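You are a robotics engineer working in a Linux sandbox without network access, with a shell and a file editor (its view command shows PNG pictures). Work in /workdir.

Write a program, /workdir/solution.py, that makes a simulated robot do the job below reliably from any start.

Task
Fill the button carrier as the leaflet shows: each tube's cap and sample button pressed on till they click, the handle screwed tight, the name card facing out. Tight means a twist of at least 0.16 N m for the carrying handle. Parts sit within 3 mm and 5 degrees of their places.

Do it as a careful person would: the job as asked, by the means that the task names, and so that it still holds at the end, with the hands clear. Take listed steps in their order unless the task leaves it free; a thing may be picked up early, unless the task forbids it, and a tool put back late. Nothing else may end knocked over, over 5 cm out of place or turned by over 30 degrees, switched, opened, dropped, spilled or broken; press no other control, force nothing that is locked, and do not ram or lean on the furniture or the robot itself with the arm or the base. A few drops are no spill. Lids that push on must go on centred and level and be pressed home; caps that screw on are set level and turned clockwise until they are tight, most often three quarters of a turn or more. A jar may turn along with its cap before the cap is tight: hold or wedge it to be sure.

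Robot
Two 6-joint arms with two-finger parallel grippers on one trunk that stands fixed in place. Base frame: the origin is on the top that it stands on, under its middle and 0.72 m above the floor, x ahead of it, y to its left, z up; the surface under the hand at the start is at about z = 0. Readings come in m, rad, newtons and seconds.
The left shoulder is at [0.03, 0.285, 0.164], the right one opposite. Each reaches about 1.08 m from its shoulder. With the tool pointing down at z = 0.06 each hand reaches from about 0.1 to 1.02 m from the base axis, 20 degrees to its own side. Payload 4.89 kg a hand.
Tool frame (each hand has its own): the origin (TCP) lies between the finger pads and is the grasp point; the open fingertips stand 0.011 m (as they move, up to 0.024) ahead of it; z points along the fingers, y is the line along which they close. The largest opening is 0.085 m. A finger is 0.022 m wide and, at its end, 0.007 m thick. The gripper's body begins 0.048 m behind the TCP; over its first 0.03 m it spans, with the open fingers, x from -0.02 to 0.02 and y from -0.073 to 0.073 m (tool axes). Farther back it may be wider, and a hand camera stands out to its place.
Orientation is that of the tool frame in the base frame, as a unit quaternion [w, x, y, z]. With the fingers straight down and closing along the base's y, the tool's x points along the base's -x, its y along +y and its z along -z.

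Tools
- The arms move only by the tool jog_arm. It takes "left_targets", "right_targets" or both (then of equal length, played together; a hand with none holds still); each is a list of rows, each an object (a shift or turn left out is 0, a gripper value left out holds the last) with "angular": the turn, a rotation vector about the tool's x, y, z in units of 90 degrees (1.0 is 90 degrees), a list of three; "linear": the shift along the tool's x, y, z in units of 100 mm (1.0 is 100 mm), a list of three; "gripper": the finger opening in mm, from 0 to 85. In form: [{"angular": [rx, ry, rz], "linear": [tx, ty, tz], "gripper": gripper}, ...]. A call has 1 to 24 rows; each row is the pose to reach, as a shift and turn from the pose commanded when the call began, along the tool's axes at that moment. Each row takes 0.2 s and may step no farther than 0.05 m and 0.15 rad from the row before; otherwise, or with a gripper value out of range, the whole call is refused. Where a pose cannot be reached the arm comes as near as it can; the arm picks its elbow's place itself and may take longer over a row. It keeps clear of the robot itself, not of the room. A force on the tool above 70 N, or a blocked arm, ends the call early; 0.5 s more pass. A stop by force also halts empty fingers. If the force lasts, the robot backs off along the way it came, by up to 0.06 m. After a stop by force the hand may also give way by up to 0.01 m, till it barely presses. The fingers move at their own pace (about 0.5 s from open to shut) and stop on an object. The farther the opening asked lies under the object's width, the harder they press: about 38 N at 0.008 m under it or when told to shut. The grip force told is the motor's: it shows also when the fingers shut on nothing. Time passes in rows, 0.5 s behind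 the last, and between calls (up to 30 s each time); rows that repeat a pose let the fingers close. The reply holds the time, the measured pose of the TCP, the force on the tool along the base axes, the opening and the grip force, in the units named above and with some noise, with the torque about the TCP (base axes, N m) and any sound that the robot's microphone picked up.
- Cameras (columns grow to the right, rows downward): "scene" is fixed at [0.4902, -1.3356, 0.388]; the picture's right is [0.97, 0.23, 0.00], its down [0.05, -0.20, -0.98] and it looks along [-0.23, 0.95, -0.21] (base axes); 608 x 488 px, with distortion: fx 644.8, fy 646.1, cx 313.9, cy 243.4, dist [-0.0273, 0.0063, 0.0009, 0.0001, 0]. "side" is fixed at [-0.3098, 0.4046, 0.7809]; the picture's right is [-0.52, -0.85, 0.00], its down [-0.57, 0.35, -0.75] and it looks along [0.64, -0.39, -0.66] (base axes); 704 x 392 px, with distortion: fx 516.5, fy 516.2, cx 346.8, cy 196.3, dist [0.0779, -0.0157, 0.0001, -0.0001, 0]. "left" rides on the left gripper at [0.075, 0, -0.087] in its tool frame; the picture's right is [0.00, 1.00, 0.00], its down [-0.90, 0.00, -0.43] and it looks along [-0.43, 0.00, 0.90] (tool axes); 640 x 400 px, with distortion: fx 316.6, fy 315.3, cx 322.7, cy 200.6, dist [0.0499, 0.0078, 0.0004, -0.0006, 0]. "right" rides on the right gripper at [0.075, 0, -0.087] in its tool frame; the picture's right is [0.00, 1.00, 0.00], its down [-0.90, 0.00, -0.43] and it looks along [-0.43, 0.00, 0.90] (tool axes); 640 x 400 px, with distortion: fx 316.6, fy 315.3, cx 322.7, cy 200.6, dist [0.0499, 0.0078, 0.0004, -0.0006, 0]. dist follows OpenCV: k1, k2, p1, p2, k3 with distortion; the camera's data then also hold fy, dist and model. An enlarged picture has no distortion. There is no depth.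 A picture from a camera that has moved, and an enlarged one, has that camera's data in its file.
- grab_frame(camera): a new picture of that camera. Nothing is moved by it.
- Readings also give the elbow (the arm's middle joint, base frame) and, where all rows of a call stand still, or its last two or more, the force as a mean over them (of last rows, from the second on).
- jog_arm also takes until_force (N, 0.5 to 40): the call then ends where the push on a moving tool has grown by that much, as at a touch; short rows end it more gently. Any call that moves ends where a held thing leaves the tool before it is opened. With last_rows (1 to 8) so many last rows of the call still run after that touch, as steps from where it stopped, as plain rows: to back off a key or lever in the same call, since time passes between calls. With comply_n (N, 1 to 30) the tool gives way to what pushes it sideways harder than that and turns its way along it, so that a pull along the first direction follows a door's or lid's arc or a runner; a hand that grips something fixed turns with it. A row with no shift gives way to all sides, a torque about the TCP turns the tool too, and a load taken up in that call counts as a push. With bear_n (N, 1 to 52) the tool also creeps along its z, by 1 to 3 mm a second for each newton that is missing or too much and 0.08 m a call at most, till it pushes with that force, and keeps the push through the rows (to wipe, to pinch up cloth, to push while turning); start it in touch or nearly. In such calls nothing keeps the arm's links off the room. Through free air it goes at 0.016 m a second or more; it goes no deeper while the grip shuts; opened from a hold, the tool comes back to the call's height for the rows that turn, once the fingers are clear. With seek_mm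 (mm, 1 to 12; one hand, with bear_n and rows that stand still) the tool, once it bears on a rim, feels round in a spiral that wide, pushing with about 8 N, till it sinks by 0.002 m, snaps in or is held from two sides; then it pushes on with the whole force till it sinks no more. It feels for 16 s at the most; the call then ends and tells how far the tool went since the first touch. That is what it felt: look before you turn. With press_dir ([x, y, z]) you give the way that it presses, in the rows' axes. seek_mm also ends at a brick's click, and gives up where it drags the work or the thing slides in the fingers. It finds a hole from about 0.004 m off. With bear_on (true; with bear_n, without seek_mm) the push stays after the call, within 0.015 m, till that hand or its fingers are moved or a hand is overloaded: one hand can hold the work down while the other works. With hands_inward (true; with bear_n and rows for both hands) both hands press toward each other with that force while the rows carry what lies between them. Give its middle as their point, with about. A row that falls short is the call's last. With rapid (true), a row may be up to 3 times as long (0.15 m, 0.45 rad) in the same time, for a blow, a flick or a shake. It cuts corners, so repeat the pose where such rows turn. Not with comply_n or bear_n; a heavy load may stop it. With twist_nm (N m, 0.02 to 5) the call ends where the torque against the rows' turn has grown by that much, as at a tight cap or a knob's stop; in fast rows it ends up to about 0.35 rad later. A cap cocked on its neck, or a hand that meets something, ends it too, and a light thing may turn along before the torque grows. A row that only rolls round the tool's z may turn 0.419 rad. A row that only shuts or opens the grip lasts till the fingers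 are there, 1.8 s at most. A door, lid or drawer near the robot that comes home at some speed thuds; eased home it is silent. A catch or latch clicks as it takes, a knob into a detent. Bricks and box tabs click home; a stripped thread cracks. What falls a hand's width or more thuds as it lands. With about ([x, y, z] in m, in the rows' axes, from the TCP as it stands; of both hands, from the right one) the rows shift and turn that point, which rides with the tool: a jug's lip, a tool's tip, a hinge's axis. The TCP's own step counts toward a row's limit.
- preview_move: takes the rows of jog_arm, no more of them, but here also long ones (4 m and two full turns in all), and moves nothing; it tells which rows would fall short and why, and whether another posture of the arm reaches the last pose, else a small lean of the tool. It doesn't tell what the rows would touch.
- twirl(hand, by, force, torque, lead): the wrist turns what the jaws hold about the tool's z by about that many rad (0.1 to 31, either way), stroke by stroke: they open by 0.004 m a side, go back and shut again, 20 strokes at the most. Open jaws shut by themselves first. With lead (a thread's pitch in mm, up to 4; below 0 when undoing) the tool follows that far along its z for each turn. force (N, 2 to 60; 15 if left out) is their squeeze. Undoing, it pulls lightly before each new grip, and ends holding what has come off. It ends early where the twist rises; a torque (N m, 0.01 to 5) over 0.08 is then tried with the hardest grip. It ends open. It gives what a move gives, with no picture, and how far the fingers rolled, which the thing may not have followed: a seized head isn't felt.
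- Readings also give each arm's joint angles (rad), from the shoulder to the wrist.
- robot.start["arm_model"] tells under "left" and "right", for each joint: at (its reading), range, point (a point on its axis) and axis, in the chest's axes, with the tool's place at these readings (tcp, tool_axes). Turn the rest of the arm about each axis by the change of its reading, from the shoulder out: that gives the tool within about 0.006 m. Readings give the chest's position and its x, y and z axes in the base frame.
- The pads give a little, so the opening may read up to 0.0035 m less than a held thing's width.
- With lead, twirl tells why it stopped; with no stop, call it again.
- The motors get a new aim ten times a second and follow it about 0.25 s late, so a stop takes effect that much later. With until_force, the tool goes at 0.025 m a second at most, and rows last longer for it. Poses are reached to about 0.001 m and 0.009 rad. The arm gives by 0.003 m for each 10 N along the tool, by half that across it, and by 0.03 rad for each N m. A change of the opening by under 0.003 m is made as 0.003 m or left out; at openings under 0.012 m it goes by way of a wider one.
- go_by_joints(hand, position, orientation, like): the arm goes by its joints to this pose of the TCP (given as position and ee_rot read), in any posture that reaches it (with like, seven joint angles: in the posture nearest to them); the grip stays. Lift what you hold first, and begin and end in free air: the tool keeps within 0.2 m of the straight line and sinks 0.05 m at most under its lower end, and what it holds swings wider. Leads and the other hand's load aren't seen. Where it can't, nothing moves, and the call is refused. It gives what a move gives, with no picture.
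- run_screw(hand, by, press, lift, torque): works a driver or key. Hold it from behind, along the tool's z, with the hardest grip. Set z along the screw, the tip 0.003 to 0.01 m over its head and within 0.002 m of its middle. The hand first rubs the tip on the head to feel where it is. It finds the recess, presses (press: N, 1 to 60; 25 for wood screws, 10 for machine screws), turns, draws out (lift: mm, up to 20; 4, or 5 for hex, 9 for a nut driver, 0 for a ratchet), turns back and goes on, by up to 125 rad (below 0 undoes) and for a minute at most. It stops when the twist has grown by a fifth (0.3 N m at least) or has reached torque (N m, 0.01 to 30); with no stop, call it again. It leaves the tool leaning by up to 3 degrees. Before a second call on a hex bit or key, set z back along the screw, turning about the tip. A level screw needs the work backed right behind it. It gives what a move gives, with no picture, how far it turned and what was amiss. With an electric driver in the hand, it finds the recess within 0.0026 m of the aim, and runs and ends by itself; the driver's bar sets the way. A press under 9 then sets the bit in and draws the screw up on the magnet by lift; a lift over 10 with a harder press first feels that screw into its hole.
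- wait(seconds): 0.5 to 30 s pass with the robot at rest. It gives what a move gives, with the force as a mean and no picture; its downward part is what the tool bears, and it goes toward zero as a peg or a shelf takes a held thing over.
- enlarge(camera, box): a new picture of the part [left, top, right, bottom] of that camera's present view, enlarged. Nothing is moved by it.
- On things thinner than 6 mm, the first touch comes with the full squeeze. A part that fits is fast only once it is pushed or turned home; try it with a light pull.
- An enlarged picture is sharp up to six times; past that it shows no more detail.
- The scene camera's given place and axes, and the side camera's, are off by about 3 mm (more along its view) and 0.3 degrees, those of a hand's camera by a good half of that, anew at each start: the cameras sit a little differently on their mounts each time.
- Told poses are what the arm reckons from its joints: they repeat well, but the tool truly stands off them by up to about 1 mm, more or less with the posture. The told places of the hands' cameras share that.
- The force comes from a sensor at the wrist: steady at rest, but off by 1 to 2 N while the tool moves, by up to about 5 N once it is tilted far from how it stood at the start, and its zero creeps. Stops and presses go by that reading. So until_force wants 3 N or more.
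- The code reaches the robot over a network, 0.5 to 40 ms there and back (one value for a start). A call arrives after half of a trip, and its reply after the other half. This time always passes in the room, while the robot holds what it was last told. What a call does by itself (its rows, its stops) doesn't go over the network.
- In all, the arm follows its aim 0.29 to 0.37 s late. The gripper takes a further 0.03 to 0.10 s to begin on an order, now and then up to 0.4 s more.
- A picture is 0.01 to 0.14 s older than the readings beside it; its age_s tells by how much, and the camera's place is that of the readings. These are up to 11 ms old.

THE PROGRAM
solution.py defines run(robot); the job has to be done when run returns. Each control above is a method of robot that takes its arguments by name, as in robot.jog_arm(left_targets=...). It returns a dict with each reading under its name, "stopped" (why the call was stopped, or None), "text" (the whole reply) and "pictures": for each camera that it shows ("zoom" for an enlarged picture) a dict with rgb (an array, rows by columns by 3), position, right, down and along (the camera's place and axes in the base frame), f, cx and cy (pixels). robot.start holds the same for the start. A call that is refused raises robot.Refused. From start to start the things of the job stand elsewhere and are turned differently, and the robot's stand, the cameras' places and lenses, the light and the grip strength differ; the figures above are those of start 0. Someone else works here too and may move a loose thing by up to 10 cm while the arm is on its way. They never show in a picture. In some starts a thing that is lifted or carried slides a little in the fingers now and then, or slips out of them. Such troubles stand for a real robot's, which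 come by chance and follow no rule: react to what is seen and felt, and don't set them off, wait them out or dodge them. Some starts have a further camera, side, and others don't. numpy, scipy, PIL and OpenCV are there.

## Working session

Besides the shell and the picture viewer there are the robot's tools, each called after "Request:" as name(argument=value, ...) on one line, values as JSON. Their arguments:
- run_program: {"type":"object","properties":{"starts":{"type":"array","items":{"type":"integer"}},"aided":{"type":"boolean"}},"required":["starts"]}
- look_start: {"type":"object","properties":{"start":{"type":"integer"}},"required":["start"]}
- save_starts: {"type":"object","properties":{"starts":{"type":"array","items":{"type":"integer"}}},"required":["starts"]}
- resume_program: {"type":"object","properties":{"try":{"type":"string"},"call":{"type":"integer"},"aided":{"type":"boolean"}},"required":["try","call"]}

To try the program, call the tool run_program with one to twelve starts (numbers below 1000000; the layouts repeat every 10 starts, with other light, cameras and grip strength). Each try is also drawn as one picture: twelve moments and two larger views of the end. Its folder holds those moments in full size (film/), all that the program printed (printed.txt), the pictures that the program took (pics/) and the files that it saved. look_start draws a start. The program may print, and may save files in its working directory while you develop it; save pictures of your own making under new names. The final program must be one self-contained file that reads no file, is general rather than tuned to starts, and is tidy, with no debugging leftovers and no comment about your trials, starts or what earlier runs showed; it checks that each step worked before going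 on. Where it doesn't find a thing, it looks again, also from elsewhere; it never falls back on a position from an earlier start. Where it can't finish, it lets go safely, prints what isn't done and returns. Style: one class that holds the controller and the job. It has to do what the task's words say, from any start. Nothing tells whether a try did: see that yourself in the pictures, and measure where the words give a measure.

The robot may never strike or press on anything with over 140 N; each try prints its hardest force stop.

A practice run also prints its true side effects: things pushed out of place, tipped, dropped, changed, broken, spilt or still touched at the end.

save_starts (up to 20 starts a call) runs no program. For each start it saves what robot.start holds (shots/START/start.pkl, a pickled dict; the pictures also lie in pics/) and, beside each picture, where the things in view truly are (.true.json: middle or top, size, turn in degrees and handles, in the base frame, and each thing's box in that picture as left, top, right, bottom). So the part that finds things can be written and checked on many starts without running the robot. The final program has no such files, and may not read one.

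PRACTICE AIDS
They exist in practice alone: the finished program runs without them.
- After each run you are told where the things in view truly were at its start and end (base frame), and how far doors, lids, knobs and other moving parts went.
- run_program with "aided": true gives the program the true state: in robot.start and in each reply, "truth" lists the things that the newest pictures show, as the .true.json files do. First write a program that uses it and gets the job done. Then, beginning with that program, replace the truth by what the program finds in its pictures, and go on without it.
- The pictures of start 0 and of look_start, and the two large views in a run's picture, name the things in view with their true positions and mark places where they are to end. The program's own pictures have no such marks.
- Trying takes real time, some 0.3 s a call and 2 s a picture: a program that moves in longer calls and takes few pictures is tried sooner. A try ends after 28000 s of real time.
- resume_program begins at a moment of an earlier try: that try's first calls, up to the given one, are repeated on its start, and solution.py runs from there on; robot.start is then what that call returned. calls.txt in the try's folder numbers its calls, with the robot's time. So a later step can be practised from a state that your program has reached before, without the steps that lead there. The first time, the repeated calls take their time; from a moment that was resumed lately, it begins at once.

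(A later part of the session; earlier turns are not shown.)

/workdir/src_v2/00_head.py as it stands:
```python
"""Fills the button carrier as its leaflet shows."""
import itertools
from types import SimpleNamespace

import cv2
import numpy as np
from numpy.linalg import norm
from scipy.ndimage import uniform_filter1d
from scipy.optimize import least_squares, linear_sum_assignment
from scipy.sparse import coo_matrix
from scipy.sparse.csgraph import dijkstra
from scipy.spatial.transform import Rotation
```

```bash
cd /workdir; ls; wc -l src/*.py; cat mk.sh; cat src/00_head.py src/10_geom.py
```

```text
base0.py
bound.pkl
d1.txt
d2.txt
d8.py
dev.py
devlog.py
dry.py
dryc.py
exp1.py
exp2.py
exp3.py
exp_collect.py
fail4.pkl
fail5.pkl
fail8.pkl
holds.pkl
lg.sh
lib.py
meas.py
mk.sh
mont.py
old_carrier.py
pics
runs
rv.py
shots
solution.py
src
src_v1
src_v2
src_v3
start0
t1.py
t10.py
t11.py
t12.py
t13.py
t14.py
t15.py
t16.py
t17.py
t18.py
t19.py
t2.py
t20.py
t21.py
t22.py
t23.py
t24.py
t25.py
t26.py
t27.py
t28.py
t29.py
t3.py
t30.py
t31.py
t32.py
t33.py
t34.py
t35.py
t36.py
t37.py
t38.py
t39.py
t4.py
t40.py
t41.py
t42.py
t43.py
t44.py
t45.py
t46.py
t47.py
t48.py
t49.py
t5.py
t50.py
t51.py
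t52.py
t53.py
t54.py
t6.py
t7.py
t8.py
t9.py
v
x.py
x_drop.py
x_harness.py
   13 src/00_head.py
  218 src/10_geom.py
  246 src/20_view.py
  207 src/30_find.py
  115 src/35_fallen.py
  111 src/40_parts.py
  289 src/50_motion.py
  651 src/60_job.py
 1850 total
#!/bin/bash
# mk.sh dev [run part] | final
cd /workdir
if [ "$1" = final ]; then cat src/*.py > solution.py; else cat src/*.py devlog.py > solution.py; [ -n "$2" ] && echo "RESUME=('$2','$3')" >> solution.py; fi
[ -n "$4" ] && cat $4 >> solution.py
python3 -c "import solution"
"""Fills the button carrier as its leaflet shows."""
import contextlib
import itertools
from types import SimpleNamespace

import cv2
import numpy as np
from numpy.linalg import norm
from scipy.ndimage import uniform_filter1d
from scipy.optimize import least_squares, linear_sum_assignment
from scipy.sparse import coo_matrix
from scipy.sparse.csgraph import dijkstra
from scipy.spatial.transform import Rotation

# ---------------------------------------------------------------- geometry

X, Y, Z = np.eye(3)
DOWN = np.diag([-1.0, 1.0, -1.0])


def turn(axis, angle):
    return Rotation.from_rotvec(np.multiply(axis, angle)).as_matrix()


def unit(v):
    return v / np.maximum(norm(v, axis=-1, keepdims=True), 1e-12)


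def wrap(angle):
    return (angle + np.pi) % (2 * np.pi) - np.pi


def at(p, z):
    """The point over p at the height z."""
    return np.array([p[0], p[1], z])


def pointing_down(yaw, tilt=0.0):
    """Tool axes: fingers down, then tilted about the line they close along."""
    return turn(Z, yaw) @ DOWN @ turn(Y, tilt)


def solid(centre, half=(0, 0, 0), radius=0.0, rounding=0.0, axes=np.eye(3)):
    """A box that is widened sideways by radius and all round by rounding."""
    return np.r_[centre, half, radius, rounding, np.ravel(axes)]


def upright(p, radius, top, foot=0.0):
    return solid(at(p, (top + foot) / 2), (0, 0, (top - foot) / 2), radius)


def capsule(a, b, radius):
    a, b = np.asarray(a, float), np.asarray(b, float)
    z = unit(b - a)
    x = unit(np.cross(z, [0.31, 0.53, 0.79]))
    return solid((a + b) / 2, (0, 0, norm(b - a) / 2), 0, radius, np.c_[x, np.cross(z, x), z])


def distance_to(points, solids):
    """Distance of each point to the nearest of the solids."""
    best = np.full(points.shape[:-1], 9.0)
    for s in solids:
        d = np.abs((points - s[:3]) @ s[8:].reshape(3, 3)) - s[3:6]
        side = np.hypot(np.maximum(d[..., 0], 0), np.maximum(d[..., 1], 0)) - s[6]
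        best = np.minimum(best, np.hypot(np.maximum(side, 0), np.maximum(d[..., 2], 0)) - s[7])
    return best


# ---------------------------------------------------------------- the arms

SHOULDER_Z, UPPER_ARM, FOREARM, WRIST_OUT, WRIST_ON, TOOL_LENGTH = 0.164, 0.425, 0.392, 0.134, 0.1, 0.242
FOOT = np.array([0.06, -0.42, 0.0])
MIRROR = {"right": np.array([1.0, 1.0, 1.0]), "left": np.array([1.0, -1.0, 1.0])}
JOINT_LOW = np.array([-2.9, -1.55, 0.3, -1.05, 0.3, -2.98])
JOINT_HIGH = np.array([2.9, 1.85, 2.8, 4.6, 2.84, 2.98])
CAMERA_AT = np.array([0.075, 0.0, -0.087])
SIGHT = np.array([-0.259, 0.0, 0.966])
HANDS = ("left", "right")
OTHER = {"left": "right", "right": "left"}
LEVER = np.array([0.7, 0.7, 0.5, 0.3, 0.25, 0.1])
PARKED = np.array([[swing, -0.35, 1.45, 1.1, np.pi / 2, 0] for swing in (0.3, 0, -0.3, -0.6, -1.1, -1.7, -2.3, 0.7)]
                  + [[swing, -0.05, 0.55, 0.5, np.pi / 2, 0] for swing in (1.3, 1.6, 1.9, 2.2)])
POST = [upright((0, 0), 0.052, 0.085), solid((-0.025, 0, 0.097), (0.096, 0.03, 0.012)),
        capsule((-0.008, 0, 0.11), (-0.19, 0, 0.86), 0.022), solid((-0.13, 0, 0.87), (0.07, 0.06, 0.04))]
FEET = [capsule(FOOT * m + 0.052 * Z, FOOT * m + 0.058 * Z, 0.104) for m in MIRROR.values()]


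def arm_axes(q0):
    zero = np.zeros_like(q0)
    return np.stack([np.cos(q0), np.sin(q0), zero], -1), np.stack([-np.sin(q0), np.cos(q0), zero], -1)


def forward(hand, q):
    """TCP, tool axes and the links (end, end, radius) for rows of joint angles."""
    q = np.atleast_2d(q)
    ahead, out = arm_axes(q[:, 0])
    c = q.T[:, :, None]
    shoulder = FOOT + SHOULDER_Z * Z + 0 * ahead
    elbow = shoulder + UPPER_ARM * (np.cos(c[1]) * Z + np.sin(c[1]) * ahead)
    wrist1 = elbow + FOREARM * (np.cos(c[1] + c[2]) * Z + np.sin(c[1] + c[2]) * ahead)
    pitch = c[1] + c[2] - c[3]
    link = np.cos(pitch) * ahead - np.sin(pitch) * Z
    wrist2 = wrist1 + WRIST_OUT * out
    wrist3 = wrist2 + WRIST_ON * link
    z = np.cos(c[4]) * out - np.sin(c[4]) * (np.cos(pitch) * Z + np.sin(pitch) * ahead)
    x = -np.cos(c[5]) * link - np.sin(c[5]) * np.cross(z, link)
    m = MIRROR[hand]
    links = [(shoulder - 0.15 * Z, shoulder + 0.01 * Z, 0.062),
             (shoulder + 0.04 * out, shoulder + 0.158 * out, 0.06),
             (shoulder + 0.138 * out, elbow + 0.138 * out, 0.052),
             (elbow + 0.027 * out, elbow + 0.15 * out, 0.06),
             (elbow + 0.007 * out, wrist1 + 0.007 * out, 0.042),
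             (wrist1 - 0.015 * out, wrist2, 0.043),
             (wrist2 - 0.015 * link, wrist3, 0.043),
             (wrist3 - 0.02 * z, wrist3 + 0.11 * z, 0.043)]
    axes = np.stack([x * m, np.cross(z * m, x * m), z * m], -1)
    return (wrist3 + TOOL_LENGTH * z) * m, axes, [(a * m, b * m, r) for a, b, r in links]


def inverse(hand, tcp, axes):
    """Joint angles (elbow up) for rows of poses; NaN where there are none."""
    m = MIRROR[hand]
    axes = np.reshape(axes, (-1, 3, 3))
    x, z = axes[:, :, 0] * m, axes[:, :, 2] * m
    wrist3 = np.atleast_2d(tcp) * m - TOOL_LENGTH * z - FOOT - SHOULDER_Z * Z
    x, z = x + 0 * wrist3, z + 0 * wrist3
    reach = np.hypot(wrist3[:, 0], wrist3[:, 1])
    q0 = wrap(np.arctan2(wrist3[:, 1], wrist3[:, 0]) - np.arcsin(np.minimum(WRIST_OUT / reach, 1)))
    ahead, out = arm_axes(q0)
    q4 = np.arccos(np.clip((z * out).sum(1), -1, 1))
    pitch = np.arctan2(-(z * ahead).sum(1), -z[:, 2])
    link = np.cos(pitch)[:, None] * ahead - np.sin(pitch)[:, None] * Z
    wrist1 = wrist3 - WRIST_ON * link
    far, high = (wrist1 * ahead).sum(1), wrist1[:, 2]
    bend = (far ** 2 + high ** 2 - UPPER_ARM ** 2 - FOREARM ** 2) / (2 * UPPER_ARM * FOREARM)
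    q2 = np.arccos(np.clip(bend, -1, 1))
    q1 = np.arctan2(far, high) - np.arctan2(FOREARM * np.sin(q2), UPPER_ARM + FOREARM * np.cos(q2))
    q5 = np.arctan2(-(x * np.cross(z, link)).sum(1), -(x * link).sum(1))
    q = np.c_[q0, q1, q2, q1 + q2 - pitch, q4, q5]
    q[~joints_allowed(q) | (reach < WRIST_OUT + 0.03)] = np.nan
    return q


def joints_allowed(q):
    return np.all((q > JOINT_LOW) & (q < JOINT_HIGH), axis=-1)


def tip_of(width):
    """How far the fingertips stand ahead of the TCP at this opening."""
    return np.sqrt(0.057 ** 2 - (width / 2 - 0.006) ** 2) - 0.0327


def gripper_balls(width):
    """The gripper as balls (x, y, z, radius) in the tool frame."""
    tip, half = tip_of(width), width / 2
    knuckle = np.array([half + 0.022, tip - 0.054])
    crank = np.array([0.056 + 0.12 * width, -0.064 - 0.3 * width])
    balls = [(0, 0, -0.066, 0.022), (0, 0, -0.118, 0.04), (0.083, 0, -0.1, 0.023),
             (0.056, 0, -0.115, 0.014), (-0.042, 0, -0.094, 0.02), (-0.042, 0, -0.112, 0.02)]
    for s in (-1, 1):
        balls += [(0, s * 0.021, -0.084, 0.023), (0, s * (half + 0.012), tip - 0.054, 0.013)]
        for x in (-0.006, 0.006):
            balls += [(1.5 * x, s * (half + 0.003), tip - 0.002, 0.002)]
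            balls += [(x, s * (half + r), tip - d, r) for d, r in ((0.005, 0.005), (0.015, 0.0055), (0.026, 0.006), (0.037, 0.007))]
            balls += [(x, s * y, z, 0.008) for y, z in np.linspace(knuckle, crank, 5)]
    return np.array(balls)


def link_balls(links, spacing=0.04):
    """Links as balls: centres (rows, balls, 3) and radii."""
    centres, radii = [], []
    for a, b, r in links:
        t = np.linspace(0, 1, int(norm(b[0] - a[0]) / spacing) + 2)
        centres.append(a[:, None] + (b - a)[:, None] * t[:, None])
        radii += [r] * len(t)
    return np.concatenate(centres, 1), np.array(radii)


def link_distance(points, link):
    a, b, r = link
    along = (b - a)[:, None]
    t = np.clip(((points - a[:, None]) * along).sum(-1) / (along ** 2).sum(-1), 0, 1)
    return norm(points - a[:, None] - t[..., None] * along, axis=-1) - r


def arm_solids(hand, q):
    tcp, axes, links = forward(hand, q)
    tcp, axes = tcp[0], axes[0]
    return [capsule(a[0], b[0], r) for a, b, r in links] + [
        solid(tcp + axes @ [0, 0, -0.05], (0.02, 0.07, 0.075), axes=axes),
        solid(tcp + axes @ [0.022, 0, -0.105], (0.08, 0.04, 0.025), axes=axes)]


def eased(count):
    """Fractions of a move that begins and ends gently."""
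    t = np.arange(1, count + 1) / count
    return t * t * (3 - 2 * t)


def cheapest_way(points, cost, first, last):
    """The cells that lead through a lattice from first to last at the least cost per length; None if there are none."""
    cells = np.pad(np.arange(cost.size).reshape(cost.shape), 1, constant_values=-1)
    a = np.tile(np.arange(cost.size), 5)
    b = np.concatenate([np.roll(cells, step, (0, 1, 2))[1:-1, 1:-1, 1:-1].ravel()
                        for step in ((1, 0, 0), (0, 1, 0), (0, 0, 1), (1, 1, 0), (1, -1, 0))])
    first, last = np.ravel_multi_index(np.transpose([first, last]), cost.shape)
    weight = (norm(points.reshape(-1, 3)[a] - points.reshape(-1, 3)[b], axis=1) + 1e-4) * (cost.flat[a] + cost.flat[b])
    good = (b >= 0) & np.isfinite(weight)
    total, before = dijkstra(coo_matrix((weight[good], (a[good], b[good])), (cost.size, cost.size)).tocsr(), False, first, True)
    if not np.isfinite(total[last]):
        return None
    way = [last]
    while way[-1] != first:
        way.append(before[way[-1]])
    return np.unravel_index(way[::-1], cost.shape)


def resampled(rows, lengths, fractions):
    """Rows at these fractions of a way whose steps have these lengths."""
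    marks = np.r_[0, np.cumsum(lengths + 1e-9)]
    return np.stack([np.interp(fractions * marks[-1], marks, column) for column in rows.T], 1)


def paced(way):
    """Evenly timed rows along a way of places and turned angles, its corners rounded and taken slowly."""
    lengths = norm(np.diff(way * [1, 1, 1, 0.1], axis=0), axis=1)
    fine = resampled(way, lengths, np.linspace(0, 1, int(lengths.sum() / 0.002) + 3))
    steps = np.diff(uniform_filter1d(np.pad(fine, ((5, 5), (0, 0)), "edge"), 11, axis=0, mode="nearest"), axis=0)
    bends = norm(np.gradient(unit(steps * [1, 1, 1, 0.1]), axis=0), axis=1)
    times = np.max([norm(steps[:, :3], axis=1) / 0.022, np.abs(steps[:, 3]) / 0.1, bends / 0.6], 0)
    return resampled(way[0] + np.vstack([np.zeros(4), np.cumsum(steps, 0)]), times, eased(int(1.2 * times.sum()) + 2))
```

```bash
cd /workdir; cat src/20_view.py src/30_find.py
```

```text
# ---------------------------------------------------------------- pictures

TABLE_TINT = np.array([0.79, 1.0, 1.14])
# For each colour: its hue, how far the hue may be off, and its least saturation.
COLOURS = {"pink": (322, 30, 0.25), "purple": (264, 22, 0.25), "blue": (228, 12, 0.4),
           "teal": (174, 19, 0.38), "yellow": (56, 15, 0.47), "orange": (21, 12, 0.48)}


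def make_view(picture, gains=np.ones(3)):
    """A picture with its camera as told."""
    rgb = cv2.GaussianBlur(np.float32(np.asarray(picture["rgb"]) * gains / 255), (0, 0), 0.7)
    lens = np.array([[picture["f"], 0, picture["cx"]], [0, picture.get("fy", picture["f"]), picture["cy"]], [0, 0, 1]])
    return SimpleNamespace(rgb=rgb, lens=lens, dist=np.array(picture.get("dist", np.zeros(5)), float),
                           eye=np.array(picture["position"], float),
                           axes=np.array([picture["right"], picture["down"], picture["along"]], float).T)


def corrected(view, correction):
    """The view with its camera shifted and turned in its own axes."""
    return SimpleNamespace(**dict(vars(view), eye=view.eye + view.axes @ correction[:3], axes=view.axes @ turn(correction[3:], 1)))


def project(view, points):
    c = (np.asarray(points, float) - view.eye) @ view.axes
    x, y = np.moveaxis(c[..., :2] / np.maximum(c[..., 2:], 1e-3), -1, 0)
    k1, k2, p1, p2, k3 = view.dist
    r2 = np.minimum(x * x + y * y, 3)
    radial = 1 + r2 * (k1 + r2 * (k2 + r2 * k3))
    u = x * radial + 2 * p1 * x * y + p2 * (r2 + 2 * x * x)
    v = y * radial + 2 * p2 * x * y + p1 * (r2 + 2 * y * y)
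    return np.stack([u, v], -1) * np.diag(view.lens)[:2] + view.lens[:2, 2]


def in_picture(view, points, border=2):
    pixels, size = project(view, points), np.array(view.rgb.shape[1::-1])
    return np.all((pixels >= border) & (pixels <= size - 1 - border), axis=-1)


def sample(view, points):
    """The colours that the view shows at these points; black outside the picture."""
    pixels = np.float32(np.clip(project(view, points), -9, 9999))
    grid = pixels.reshape(-1, pixels.shape[-2], 2)
    return cv2.remap(view.rgb, grid[..., 0], grid[..., 1], cv2.INTER_LINEAR).reshape(pixels.shape[:-1] + (3,))


def grid_on(centre, half, step, axes=np.eye(3)):
    """Points of a plane, rows along its first axis and columns along its second."""
    a, b = (np.arange(-h, h + step / 2, step) for h in np.broadcast_to(half, 2))
    return centre + a[:, None, None] * axes[:, 0] + b[:, None] * axes[:, 1]


def white_balance(views):
    """Gains that give the table, which fills most of what lies before the robot, its usual tint."""
    rgb = np.vstack([sample(view, grid_on(0.2 * X, (0.2, 0.5), 0.005)).reshape(-1, 3) for view in views])
    tints = rgb[rgb[:, 1] > 0.2] / rgb[rgb[:, 1] > 0.2, 1:2]
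    tint = np.median(tints, axis=0)
    for spread in (0.2, 0.12, 0.08):
        tint = np.median(tints[norm(tints - tint, axis=1) < spread], axis=0)
    return TABLE_TINT / tint


def hsv(rgb):
    return np.moveaxis(cv2.cvtColor(rgb.reshape(-1, 1, 3), cv2.COLOR_RGB2HSV).reshape(rgb.shape), -1, 0)


def hue_near(hue, middle, spread):
    return np.abs((hue - middle + 180) % 360 - 180) < spread


def is_coloured(rgb, colour):
    hue, saturation, value = hsv(rgb)
    middle, spread, least = COLOURS[colour]
    return hue_near(hue, middle, spread) & (saturation > least * np.where(value > 0.92, 0.75, 1)) & (value > 0.1)


def is_table(rgb):
    hue, saturation, value = hsv(rgb)
    return hue_near(hue, 204, 14) & (saturation > 0.18) & (saturation < 0.46) & (value > 0.2)


def is_light_wood(rgb):
    hue, saturation, value = hsv(rgb)
    return hue_near(hue, 42, 8) & (saturation > 0.2) & (saturation < 0.5) & (value > 0.15)


def is_dark_wood(rgb):
    hue, saturation, value = hsv(rgb)
    return hue_near(hue, 12, 22) & (saturation > 0.08) & (saturation < 0.56) & (value > 0.08) & (value < 0.7)


def is_white(rgb):
    hue, saturation, value = hsv(rgb)
    return (saturation < 0.17) & (value > 0.42)


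def is_steel(rgb):
    hue, saturation, value = hsv(rgb)
    return (saturation < 0.33) & ~is_table(rgb)


def is_paper(rgb):
    hue, saturation, value = hsv(rgb)
    return (saturation < 0.17) & (value > 0.25)


def whiteness(rgb):
    return 1.7 * rgb.min(-1) - 0.7 * rgb.max(-1)


def patch(x, y, half, border):
    """A pattern that takes the mean within a rectangle less the mean of its border."""
    beyond = np.maximum(np.abs(x) - half[0], np.abs(y) - half[1])
    inside, around = beyond <= 0, (beyond > 0) & (beyond <= border)
    return inside / inside.sum() - around / around.sum()


def best_match(view, layers, centre, half, size, step, yaws, axes=np.eye(3)):
    """The best score, place and yaw of a thing that reaches size from its middle, within half of centre.

    Each layer is a height, a function that rates colours, and the thing's pattern at that height.
    """
    cells = grid_on(np.zeros(3), step * np.ceil(size / step), step)
    points = grid_on(centre, np.add(half, size), step, axes)
    rated = [np.float32(rate(sample(view, points + height * axes[:, 2]))) for height, rate, _ in layers]
    found = []
    for yaw in yaws:
        x, y, _ = np.moveaxis(cells @ turn(Z, yaw), -1, 0)
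        score = sum(cv2.matchTemplate(r, np.float32(layer[2](x, y)), cv2.TM_CCORR) for r, layer in zip(rated, layers))
        row, column = np.array(np.unravel_index(score.argmax(), score.shape)) + len(cells) // 2
        found.append((score.max(), points[row, column], yaw))
    return max(found, key=lambda f: f[0])


# ---------------------------------------------------------------- fitting outlines

# Each of these rates, for lines of colours that run from inside a thing to outside, where its edge is.

def black_edge(lines):
    return np.gradient(np.sqrt(lines.max(-1)), axis=1)


def white_edge(lines):
    return -np.gradient(np.sqrt(np.maximum(whiteness(lines), 0) + 0.05), axis=1)


def colour_edge(lines):
    root = np.sqrt(lines + 0.01)
    bright = root.mean(-1, keepdims=True)
    return norm(np.gradient(np.concatenate([root / bright, 0.5 * np.log(bright)], -1), axis=1), axis=-1)


def across_of(view, outline):
    """The directions that cross an outline outward, square to the line of sight."""
    points, outward, tangent = outline
    across = unit(np.cross(points - view.eye, tangent))
    return across * np.sign((across * outward).sum(-1, keepdims=True))


def edge_rating(view, outline, gap):
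    """For each point of outlines: how clear an edge is there (0 to 1), and the colour just inside."""
    step = gap * across_of(view, outline)
    pairs = np.stack([sample(view, outline[0] - step), sample(view, outline[0] + step)], -2)
    strength = colour_edge(pairs.reshape(-1, 2, 3))[:, 0].reshape(pairs.shape[:-2])
    return strength / (strength + 0.1) * in_picture(view, outline[0], 6), pairs[..., 0, :]


def scan_across(view, outline, edge, reach, count=33):
    """Lines across an outline: their directions, the steps along them, and the edge's strength (about 1 at best) there."""
    points, tangent, across = outline[0], outline[2], across_of(view, outline)
    steps = np.linspace(-reach, reach, count)
    lines = points[:, None] + across[:, None] * steps[:, None]
    strength = edge(np.mean([sample(view, lines + s * tangent[:, None]) for s in np.linspace(-0.0006, 0.0006, 5)], 0))
    strength = np.maximum(strength, 0) * in_picture(view, lines).all(1)[:, None]
    return across, steps, strength / max(np.percentile(strength.max(1), 70), 1e-6)


def best_shift(view, outline, edge, reach, axes):
    """The shift along the first two axes that lays the outline on the most edges, and how much it stands out."""
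    across, steps, strength = scan_across(view, outline, edge, 1.5 * reach, 61)
    shifts = grid_on(np.zeros(3), reach, reach / 20, axes).reshape(-1, 3)
    cells = np.rint((shifts @ across.T - steps[0]) / (steps[1] - steps[0])).astype(int)
    score = np.minimum(strength, 0.6)[np.arange(len(across)), cells].mean(1)
    return shifts[score.argmax()], score.max() / max(np.median(score), 1e-6)


def find_edges(view, outline, edge, reach):
    """For each point of an outline: the plane through the camera in which its edge lies, and a weight."""
    across, steps, strength = scan_across(view, outline, edge, reach)
    peak, top = strength.argmax(1), strength.max(1)
    share = np.maximum(strength - 0.6 * top[:, None], 0) * (np.abs(np.arange(len(steps)) - peak[:, None]) < 9) + 1e-12
    found = outline[0] + across * (share @ steps / share.sum(1))[:, None]
    weight = (peak > 0) * (peak < len(steps) - 1) * np.minimum(top / 0.5, 1) ** 2
    return unit(np.cross(found - view.eye, outline[2])) @ view.axes, weight


def fit_outlines(scene, guess, edge, reaches, pull=0.0):
    """Fits scene(values) -> [(view, outline), ...] to the pictures; gives the values and the share of edges that agree."""
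    values = guess = np.asarray(guess, float)
    for reach in reaches:
        edges = [find_edges(view, outline, edge, reach) for view, outline in scene(values)]
        weights = np.concatenate([weight for _, weight in edges])

        def misses(v):
            return np.concatenate([((outline[0] - view.eye) @ view.axes * planes).sum(1)
                                   for (view, outline), (planes, _) in zip(scene(v), edges)])

        values = values + least_squares(lambda d: np.r_[misses(values + d) * weights, (values + d - guess) * pull], 0 * values,
                                        loss="cauchy", f_scale=max(reach / 8, 0.0002), x_scale=0.001, gtol=None, max_nfev=15).x
    return values, np.mean((np.abs(misses(values)) < 0.0006) & (weights > 0.2))


def round_outline(view, top, radius, wall=0.0, up=Z, count=60):
    """Points, outward directions and tangents round a cylinder that goes down from top by wall; also for rows of poses."""
    top, up = top[..., None, :], up[..., None, :]
    side = unit(np.cross(up, view.eye - top))
    run = np.arange(0.002, wall, max(wall / 12, 0.002))
    angles = np.r_[np.arange(0.5, count) * 2 * np.pi / count, np.repeat([0.5 * np.pi, 1.5 * np.pi], len(run))][:, None]
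    outward = np.cos(angles) * np.cross(side, up) + np.sin(angles) * side
    foot = (np.cos(angles) > 0) == ((up * (view.eye - top)).sum(-1, keepdims=True) > 0)
    rim = np.arange(len(angles))[:, None] < count
    depth = np.where(rim, wall * foot, np.r_[np.zeros(count), run, run][:, None])
    return top + radius * outward - depth * up, outward + up * rim * (1 - 2 * foot) * (wall > 0), np.where(rim, np.cross(up, outward), up)


def box_outline(centre, axes, half, runs):
    """The same for a rectangle; runs gives for its +x, +y, -x and -y side where along it the points lie."""
    sides = zip((X, Y, -X, -Y), (Y, X, Y, X), runs)
    rows = [(out * np.r_[half, 0] + s * along, out, along) for out, along, run in sides for s in run]
    points, outward, tangent = np.array(rows).transpose(1, 0, 2) @ axes.T
    return centre + points, outward, tangent


def box_silhouette(eye, half):
    """The same for a box as seen from eye, all in the box's own axes."""
    rows, e = [], np.eye(3)
    for (i, k), a, b in itertools.product(itertools.combinations(range(3), 2), (-1, 1), (-1, 1)):
        if (a * eye[i] > half[i]) != (b * eye[k] > half[k]):
            out, along = a * e[i] + b * e[k], 3 - i - k
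            run = np.linspace(-1, 1, 8 + int(300 * half[along])) * max(half[along] - 0.002, 0.0002)
            rows += [(out * half + s * e[along], out, e[along]) for s in run]
    return np.array(rows).transpose(1, 0, 2)


def joined(outlines):
    return [np.concatenate(each, -2) for each in zip(*outlines)]


# ---------------------------------------------------------------- finding the things

CARRIER_HALF, CARRIER_TOP = np.array([0.072, 0.1]), 0.03
HOLES = np.array([(0.042 * row, 0.068 * column, 0) for row in (1, -1) for column in (1, 0, -1)])
CARD_HALF, CARD_TOP = np.array([0.001, 0.042, 0.025]), 0.058
PLATE_HALF, PLATE_AT, PLATE_TOP = (0.03, 0.105), -0.045, 0.008
LEAFLET_HALF, LEAFLET_LEAN = np.array([0.15, 0.212, 0.002]), np.radians(30)
PLAN_AT, PLAN_SCALE = np.array([0.046, -0.136, 0.0]), 0.427
# Round parts: radius, height, the height of the top at the start, and the rings that show in a picture.
# A ring is its radius, its depth under the top, and how far its wall goes down from there.
ROUND = {
    "tube": SimpleNamespace(radius=0.0145, height=0.095, top=0.1, rings=[(0.0131, 0.0021, 0.0039), (0.0128, 0.0016, 0)]),
    "cap": SimpleNamespace(radius=0.0185, height=0.019, top=0.019, rings=[(0.0178, 0.001, 0.018), (0.0038, 0, 0)]),
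    "button": SimpleNamespace(radius=0.0115, height=0.013, top=0.024, rings=[(0.0109, 0.0012, 0.0051), (0.0087, 0, 0)]),
    "handle": SimpleNamespace(radius=0.016, height=0.141, top=0.148, rings=[(0.016, 0.004, 0.017), (0.0123, 0, 0)])}


def finger_outline(tcp, axes, width):
    half, tip = width / 2, tip_of(width)
    rows = []
    for s in (-1, 1):
        rows += [((x, s * half, tip), Z, X) for x in np.linspace(-0.005, 0.005, 8)]
        rows += [((-0.011, s * half, tip - z), -X, Z) for z in np.linspace(0.006, 0.022, 8)]
        rows += [((0.0095, s * (half + y), tip - 0.0015), Z, Y) for y in np.linspace(0.0015, 0.0055, 8)]
    points, outward, tangent = np.array(rows).transpose(1, 0, 2) @ axes.T
    return tcp + points, outward, tangent


def ring_share(mask, inner, outer):
    """For each cell: the share of the ring around it, given in cells, that lies in the mask."""
    n = int(outer)
    r = np.hypot(*np.mgrid[-n:n + 1, -n:n + 1])
    ring = np.float32((r >= inner) & (r <= outer))
    return cv2.filter2D(np.float32(mask), -1, ring / ring.sum(), borderType=cv2.BORDER_CONSTANT)


def is_part(rgb, kind, colour):
    return is_white(rgb) if kind == "tube" else is_dark_wood(rgb) if kind == "handle" else is_coloured(rgb, colour)


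def find_round(view, kind, colour, top, half):
    """Places near top (the middle of its top face) where such a round part shows, the likeliest first."""
    shape = ROUND[kind]
    step, below = shape.radius / 9, np.dot(shape.rings[0], [0, 1, 0.5]) * Z
    points = grid_on(top - below, np.add(half, 2 * shape.radius), step)
    rgb = sample(view, points)
    mask = is_part(rgb, kind, colour)
    score = (ring_share(mask, 6.5, 8) if kind == "cap" else ring_share(mask, 0, 7.5)) - 2 * ring_share(mask | ~in_picture(view, points), 13, 16)
    if kind in ("cap", "button") and top[2] < 0.03:
        score *= np.minimum(ring_share(is_table(rgb) | is_light_wood(rgb), 13, 16) / 0.45, 1)
    score[:17], score[-17:], score[:, :17], score[:, -17:] = 0, 0, 0, 0
    found = []
    while score.max() > 0.55 and len(found) < 12:
        around = norm(points - points.reshape(-1, 3)[score.argmax()], axis=-1) < 2 * shape.radius
        found.append(points[around & (score > 0.85 * score.max())].mean(0) + below)
        score[around] = 0
    return found


def top_outline(view, kind, top, up=Z, wider=0.0):
    """The outline of a round part that is seen from over its top."""
    return joined([round_outline(view, top - depth * up, radius + wider, wall, up, int(4000 * radius))
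                   for radius, depth, wall in ROUND[kind].rings])


def fit_round(view, kind, top):
    """The middle of an upright round part's top face, from its outline; None if the outline isn't there."""
    def scene(v):
        return [(view, top_outline(view, kind, top + at(v, 0), wider=v[2]))]

    shift, clarity = best_shift(*scene(np.zeros(3))[0], colour_edge, 0.005, np.eye(3))
    narrow = max(0.0012, 2.5 * norm(top - view.eye) / view.lens[0, 0])
    v, share = fit_outlines(scene, shift, colour_edge, (narrow, narrow), pull=[0, 0, 2])
    fit_round.last = v, share, clarity
    return top + at(v, 0) if clarity > 1.6 and share > 0.45 else None


def find_slide(view, kind, top, up, across):
    """How far a round part has slid between pads that close along across."""
    slides = np.array(list(itertools.product(np.arange(-8, 9) * 0.00025, np.arange(-3, 4) * 0.0003, np.arange(-32, 13) * 0.0005)))
    shifts = slides @ [np.cross(across, Z), across, Z]
    points, outward, tangent = top_outline(view, kind, top, up)
    score = edge_rating(view, (points + shifts[:, None], outward, tangent), 0.0003)[0].mean(1)
    best = (score - 0.02 * (slides[:, 0] / 0.001) ** 2).argmax()
    find_slide.last = score[best] / np.median(score)
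    return shifts[best] * (score[best] > 1.4 * np.median(score))


def label_votes(view, top):
    """How much of each colour the side of a tube shows."""
    toward = unit((view.eye - top) * [1, 1, 0])
    side = np.array([turn(Z, a) @ toward for a in np.linspace(-0.7, 0.7, 7)])
    points = top + 0.0145 * side - np.linspace(0.02, 0.042, 12)[:, None, None] * Z
    slant = norm((view.eye - top)[:2]) / (view.eye - top)[2]
    return np.array([is_coloured(sample(view, points), colour).mean() for colour in COLOURS]) * (0.12 < slant < 0.9)


def carrier_outline(view, place):
    """The carrier's rim, its foot and its holes."""
    axes = turn(Z, place[2])
    long, short = np.linspace(-0.085, 0.085, 60), np.linspace(-0.058, 0.058, 40)
    rims = [box_outline(at(place, z), axes, CARRIER_HALF, (long, short, long[np.abs(long) > 0.055], short)) for z in (CARRIER_TOP - 0.0006, 0.0006)]
    return joined(rims + [round_outline(view, at(place, CARRIER_TOP) + axes @ hole, 0.0163, count=30) for hole in HOLES])


def fit_carrier(view, place, blinds=()):
    """The carrier's x, y and yaw, with its card holder on its -x side; None if it isn't near place."""
    points, outward, _ = carrier_outline(view, place)
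    lines = points + np.linspace(0.02, 0.9, 45)[:, None, None] * (view.eye - points)
    seen = (distance_to(lines, blinds).min(0) > 0.002) & ((points[:, 2] > 0.01) | ((outward * (view.eye - points)).sum(1) > 0.02))
    seen &= in_picture(view, points, 10)
    if seen.sum() < 60:
        return None

    def scene(v):
        return [(view, [each[seen] for each in carrier_outline(view, v)])]

    place = place + best_shift(*scene(place)[0], colour_edge, 0.006, np.eye(3))[0]
    narrow = max(0.0012, 2 * norm(at(place, CARRIER_TOP) - view.eye) / view.lens[0, 0])
    place, share = fit_outlines(scene, place, colour_edge, (2 * narrow, narrow, narrow))
    clarity = best_shift(*scene(place)[0], colour_edge, 0.006, np.eye(3))[1]
    fit_carrier.last = share, clarity
    return place if clarity > 1.55 else None


def find_carrier(view, near, half):
    layer = CARRIER_TOP, lambda rgb: 1.0 * is_dark_wood(rgb) - is_table(rgb), lambda x, y: patch(x, y, CARRIER_HALF, 0.012)
    _, middle, yaw = best_match(view, [layer], at(near, 0), half, 0.14, 0.003, np.radians(np.arange(-90, 90, 3)))
    place = fit_carrier(view, at(middle, yaw))
    if place is None:
        return None
    axes = turn(Z, place[2])
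    brass = [1 - is_table(sample(view, grid_on(at(place, 0.02) + s * 0.083 * axes[:, 0], (0.003, 0.04), 0.002, axes))).mean() for s in (-1, 1)]
    return place + [0, 0, np.pi * (brass[1] > brass[0] + 0.4)]


def find_leaflet(view):
    """The middle of the leaflet's lower edge and its axes (up the sheet, to its left, out of it), or None."""
    def foot(x, y):
        sheet = (x > 0) & (x < 0.012) & (np.abs(y) < LEAFLET_HALF[1])
        table = (x > -0.015) & (x < 0.012) & (np.abs(y) < LEAFLET_HALF[1] + 0.015) & ~sheet
        return sheet / sheet.sum() - table / table.sum()

    layer = 0.002, lambda rgb: 1.0 * is_paper(rgb) - is_table(rgb), foot
    score, middle, yaw = best_match(view, [layer], np.array([0.38, -0.3, 0]), (0.15, 0.25), 0.23, 0.003, np.radians(np.arange(-40, 41)))
    return (middle, turn(Z, yaw) @ turn(Y, LEAFLET_LEAN - np.pi / 2)) if score > 1.2 else None


def read_plan(view, middle, axes):
    """The colour of each hole, from the leaflet's drawing of the carrier from above; None if it can't be read."""
    layer = 0.0, lambda rgb: ~is_paper(rgb) | (rgb.max(-1) < 0.3), lambda x, y: patch(x, y, PLAN_SCALE * CARRIER_HALF, 0.006)
    score, middle, yaw = best_match(view, [layer], middle, 0.03, 0.06, 0.001, np.radians(np.arange(-4, 5, 2)), axes)
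    spots = np.array([grid_on(middle + PLAN_SCALE * axes @ turn(Z, yaw) @ hole, 0.005, 0.001, axes) for hole in HOLES])
    rgb = sample(view, spots)
    votes = np.array([is_coloured(rgb, colour).mean((1, 2)) for colour in COLOURS]).T
    holes, colours = linear_sum_assignment(-votes)
    read_plan.last = score, votes
    return [list(COLOURS)[i] for i in colours] if score > 0.5 and votes[holes, colours].min() > 0.2 else None


def find_wall(view):
    """How far the table is seen to go to the left, where a wall stands."""
    points = grid_on(np.array([0.35, 0.6, 0]), (0.12, 0.3), 0.004)
    table = is_table(sample(view, points)).mean(0) > 0.5
    return points[0, np.cumsum(2 * table - 1).argmax(), 1]


def find_card(view, near, half):
    """The middle of the card's top edge and its axes (across, along and up), with the handle's cup on its -y side; or None."""
    plate = PLATE_TOP, is_light_wood, lambda x, y: patch(x, y - PLATE_AT, PLATE_HALF, 0.008)
    edge = CARD_TOP, whiteness, lambda x, y: 2 * patch(x, y, (0.0012, CARD_HALF[1]), 0.004)
    score, middle, yaw = best_match(view, [plate, edge], at(near, 0), half, 0.17, 0.0015, np.radians(np.arange(0, 360, 3)))
    find_card.last = score
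    return (at(middle, CARD_TOP), turn(Z, yaw)) if score > 0.6 else None


def fit_card(view, top, axes, free=(0, 1, 2)):
    """The same more exactly, from the outline of the card's upper part; it may shift along two of its axes and turn about the third."""
    half, plane = CARD_HALF * [1, 1, 0.7], axes[:, free]
    outline = box_silhouette((view.eye - top) @ axes + half[2] * Z, half)
    outline = outline[:, outline[0, :, 2] > 0.001 - half[2]]
    outline[0, :, 2] -= half[2]

    def pose(v):
        return top + plane @ at(v, 0), turn(plane[:, 2], v[2]) @ axes

    def scene(v):
        points, outward, tangent = outline @ pose(v)[1].T
        return [(view, (pose(v)[0] + points, outward, tangent))]

    v = np.zeros(3)
    for reach in (0.004, 0.012):
        v = v + best_shift(*scene(v)[0], white_edge, reach, plane)[0] @ plane
        v, share = fit_outlines(scene, v, white_edge, (0.003, 0.0015, 0.0012))
    fit_card.last = v, share
    return pose(v) if share > 0.6 else None


def shows_print(view, top, axes):
    """Whether the face of the card that is turned to the camera has writing on it."""
    face = top - 0.016 * axes[:, 2] + np.sign((view.eye - top) @ axes[:, 0]) * CARD_HALF[0] * axes[:, 0]
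    shade = sample(view, grid_on(face, (0.032, 0.008), 0.0004, axes[:, 1:])).mean(-1)
    paper = cv2.morphologyEx(shade, cv2.MORPH_CLOSE, np.ones((15, 1)))
    shows_print.last = np.mean(shade < 0.8 * paper)
    return np.mean(shade < 0.8 * paper) > 0.04
```

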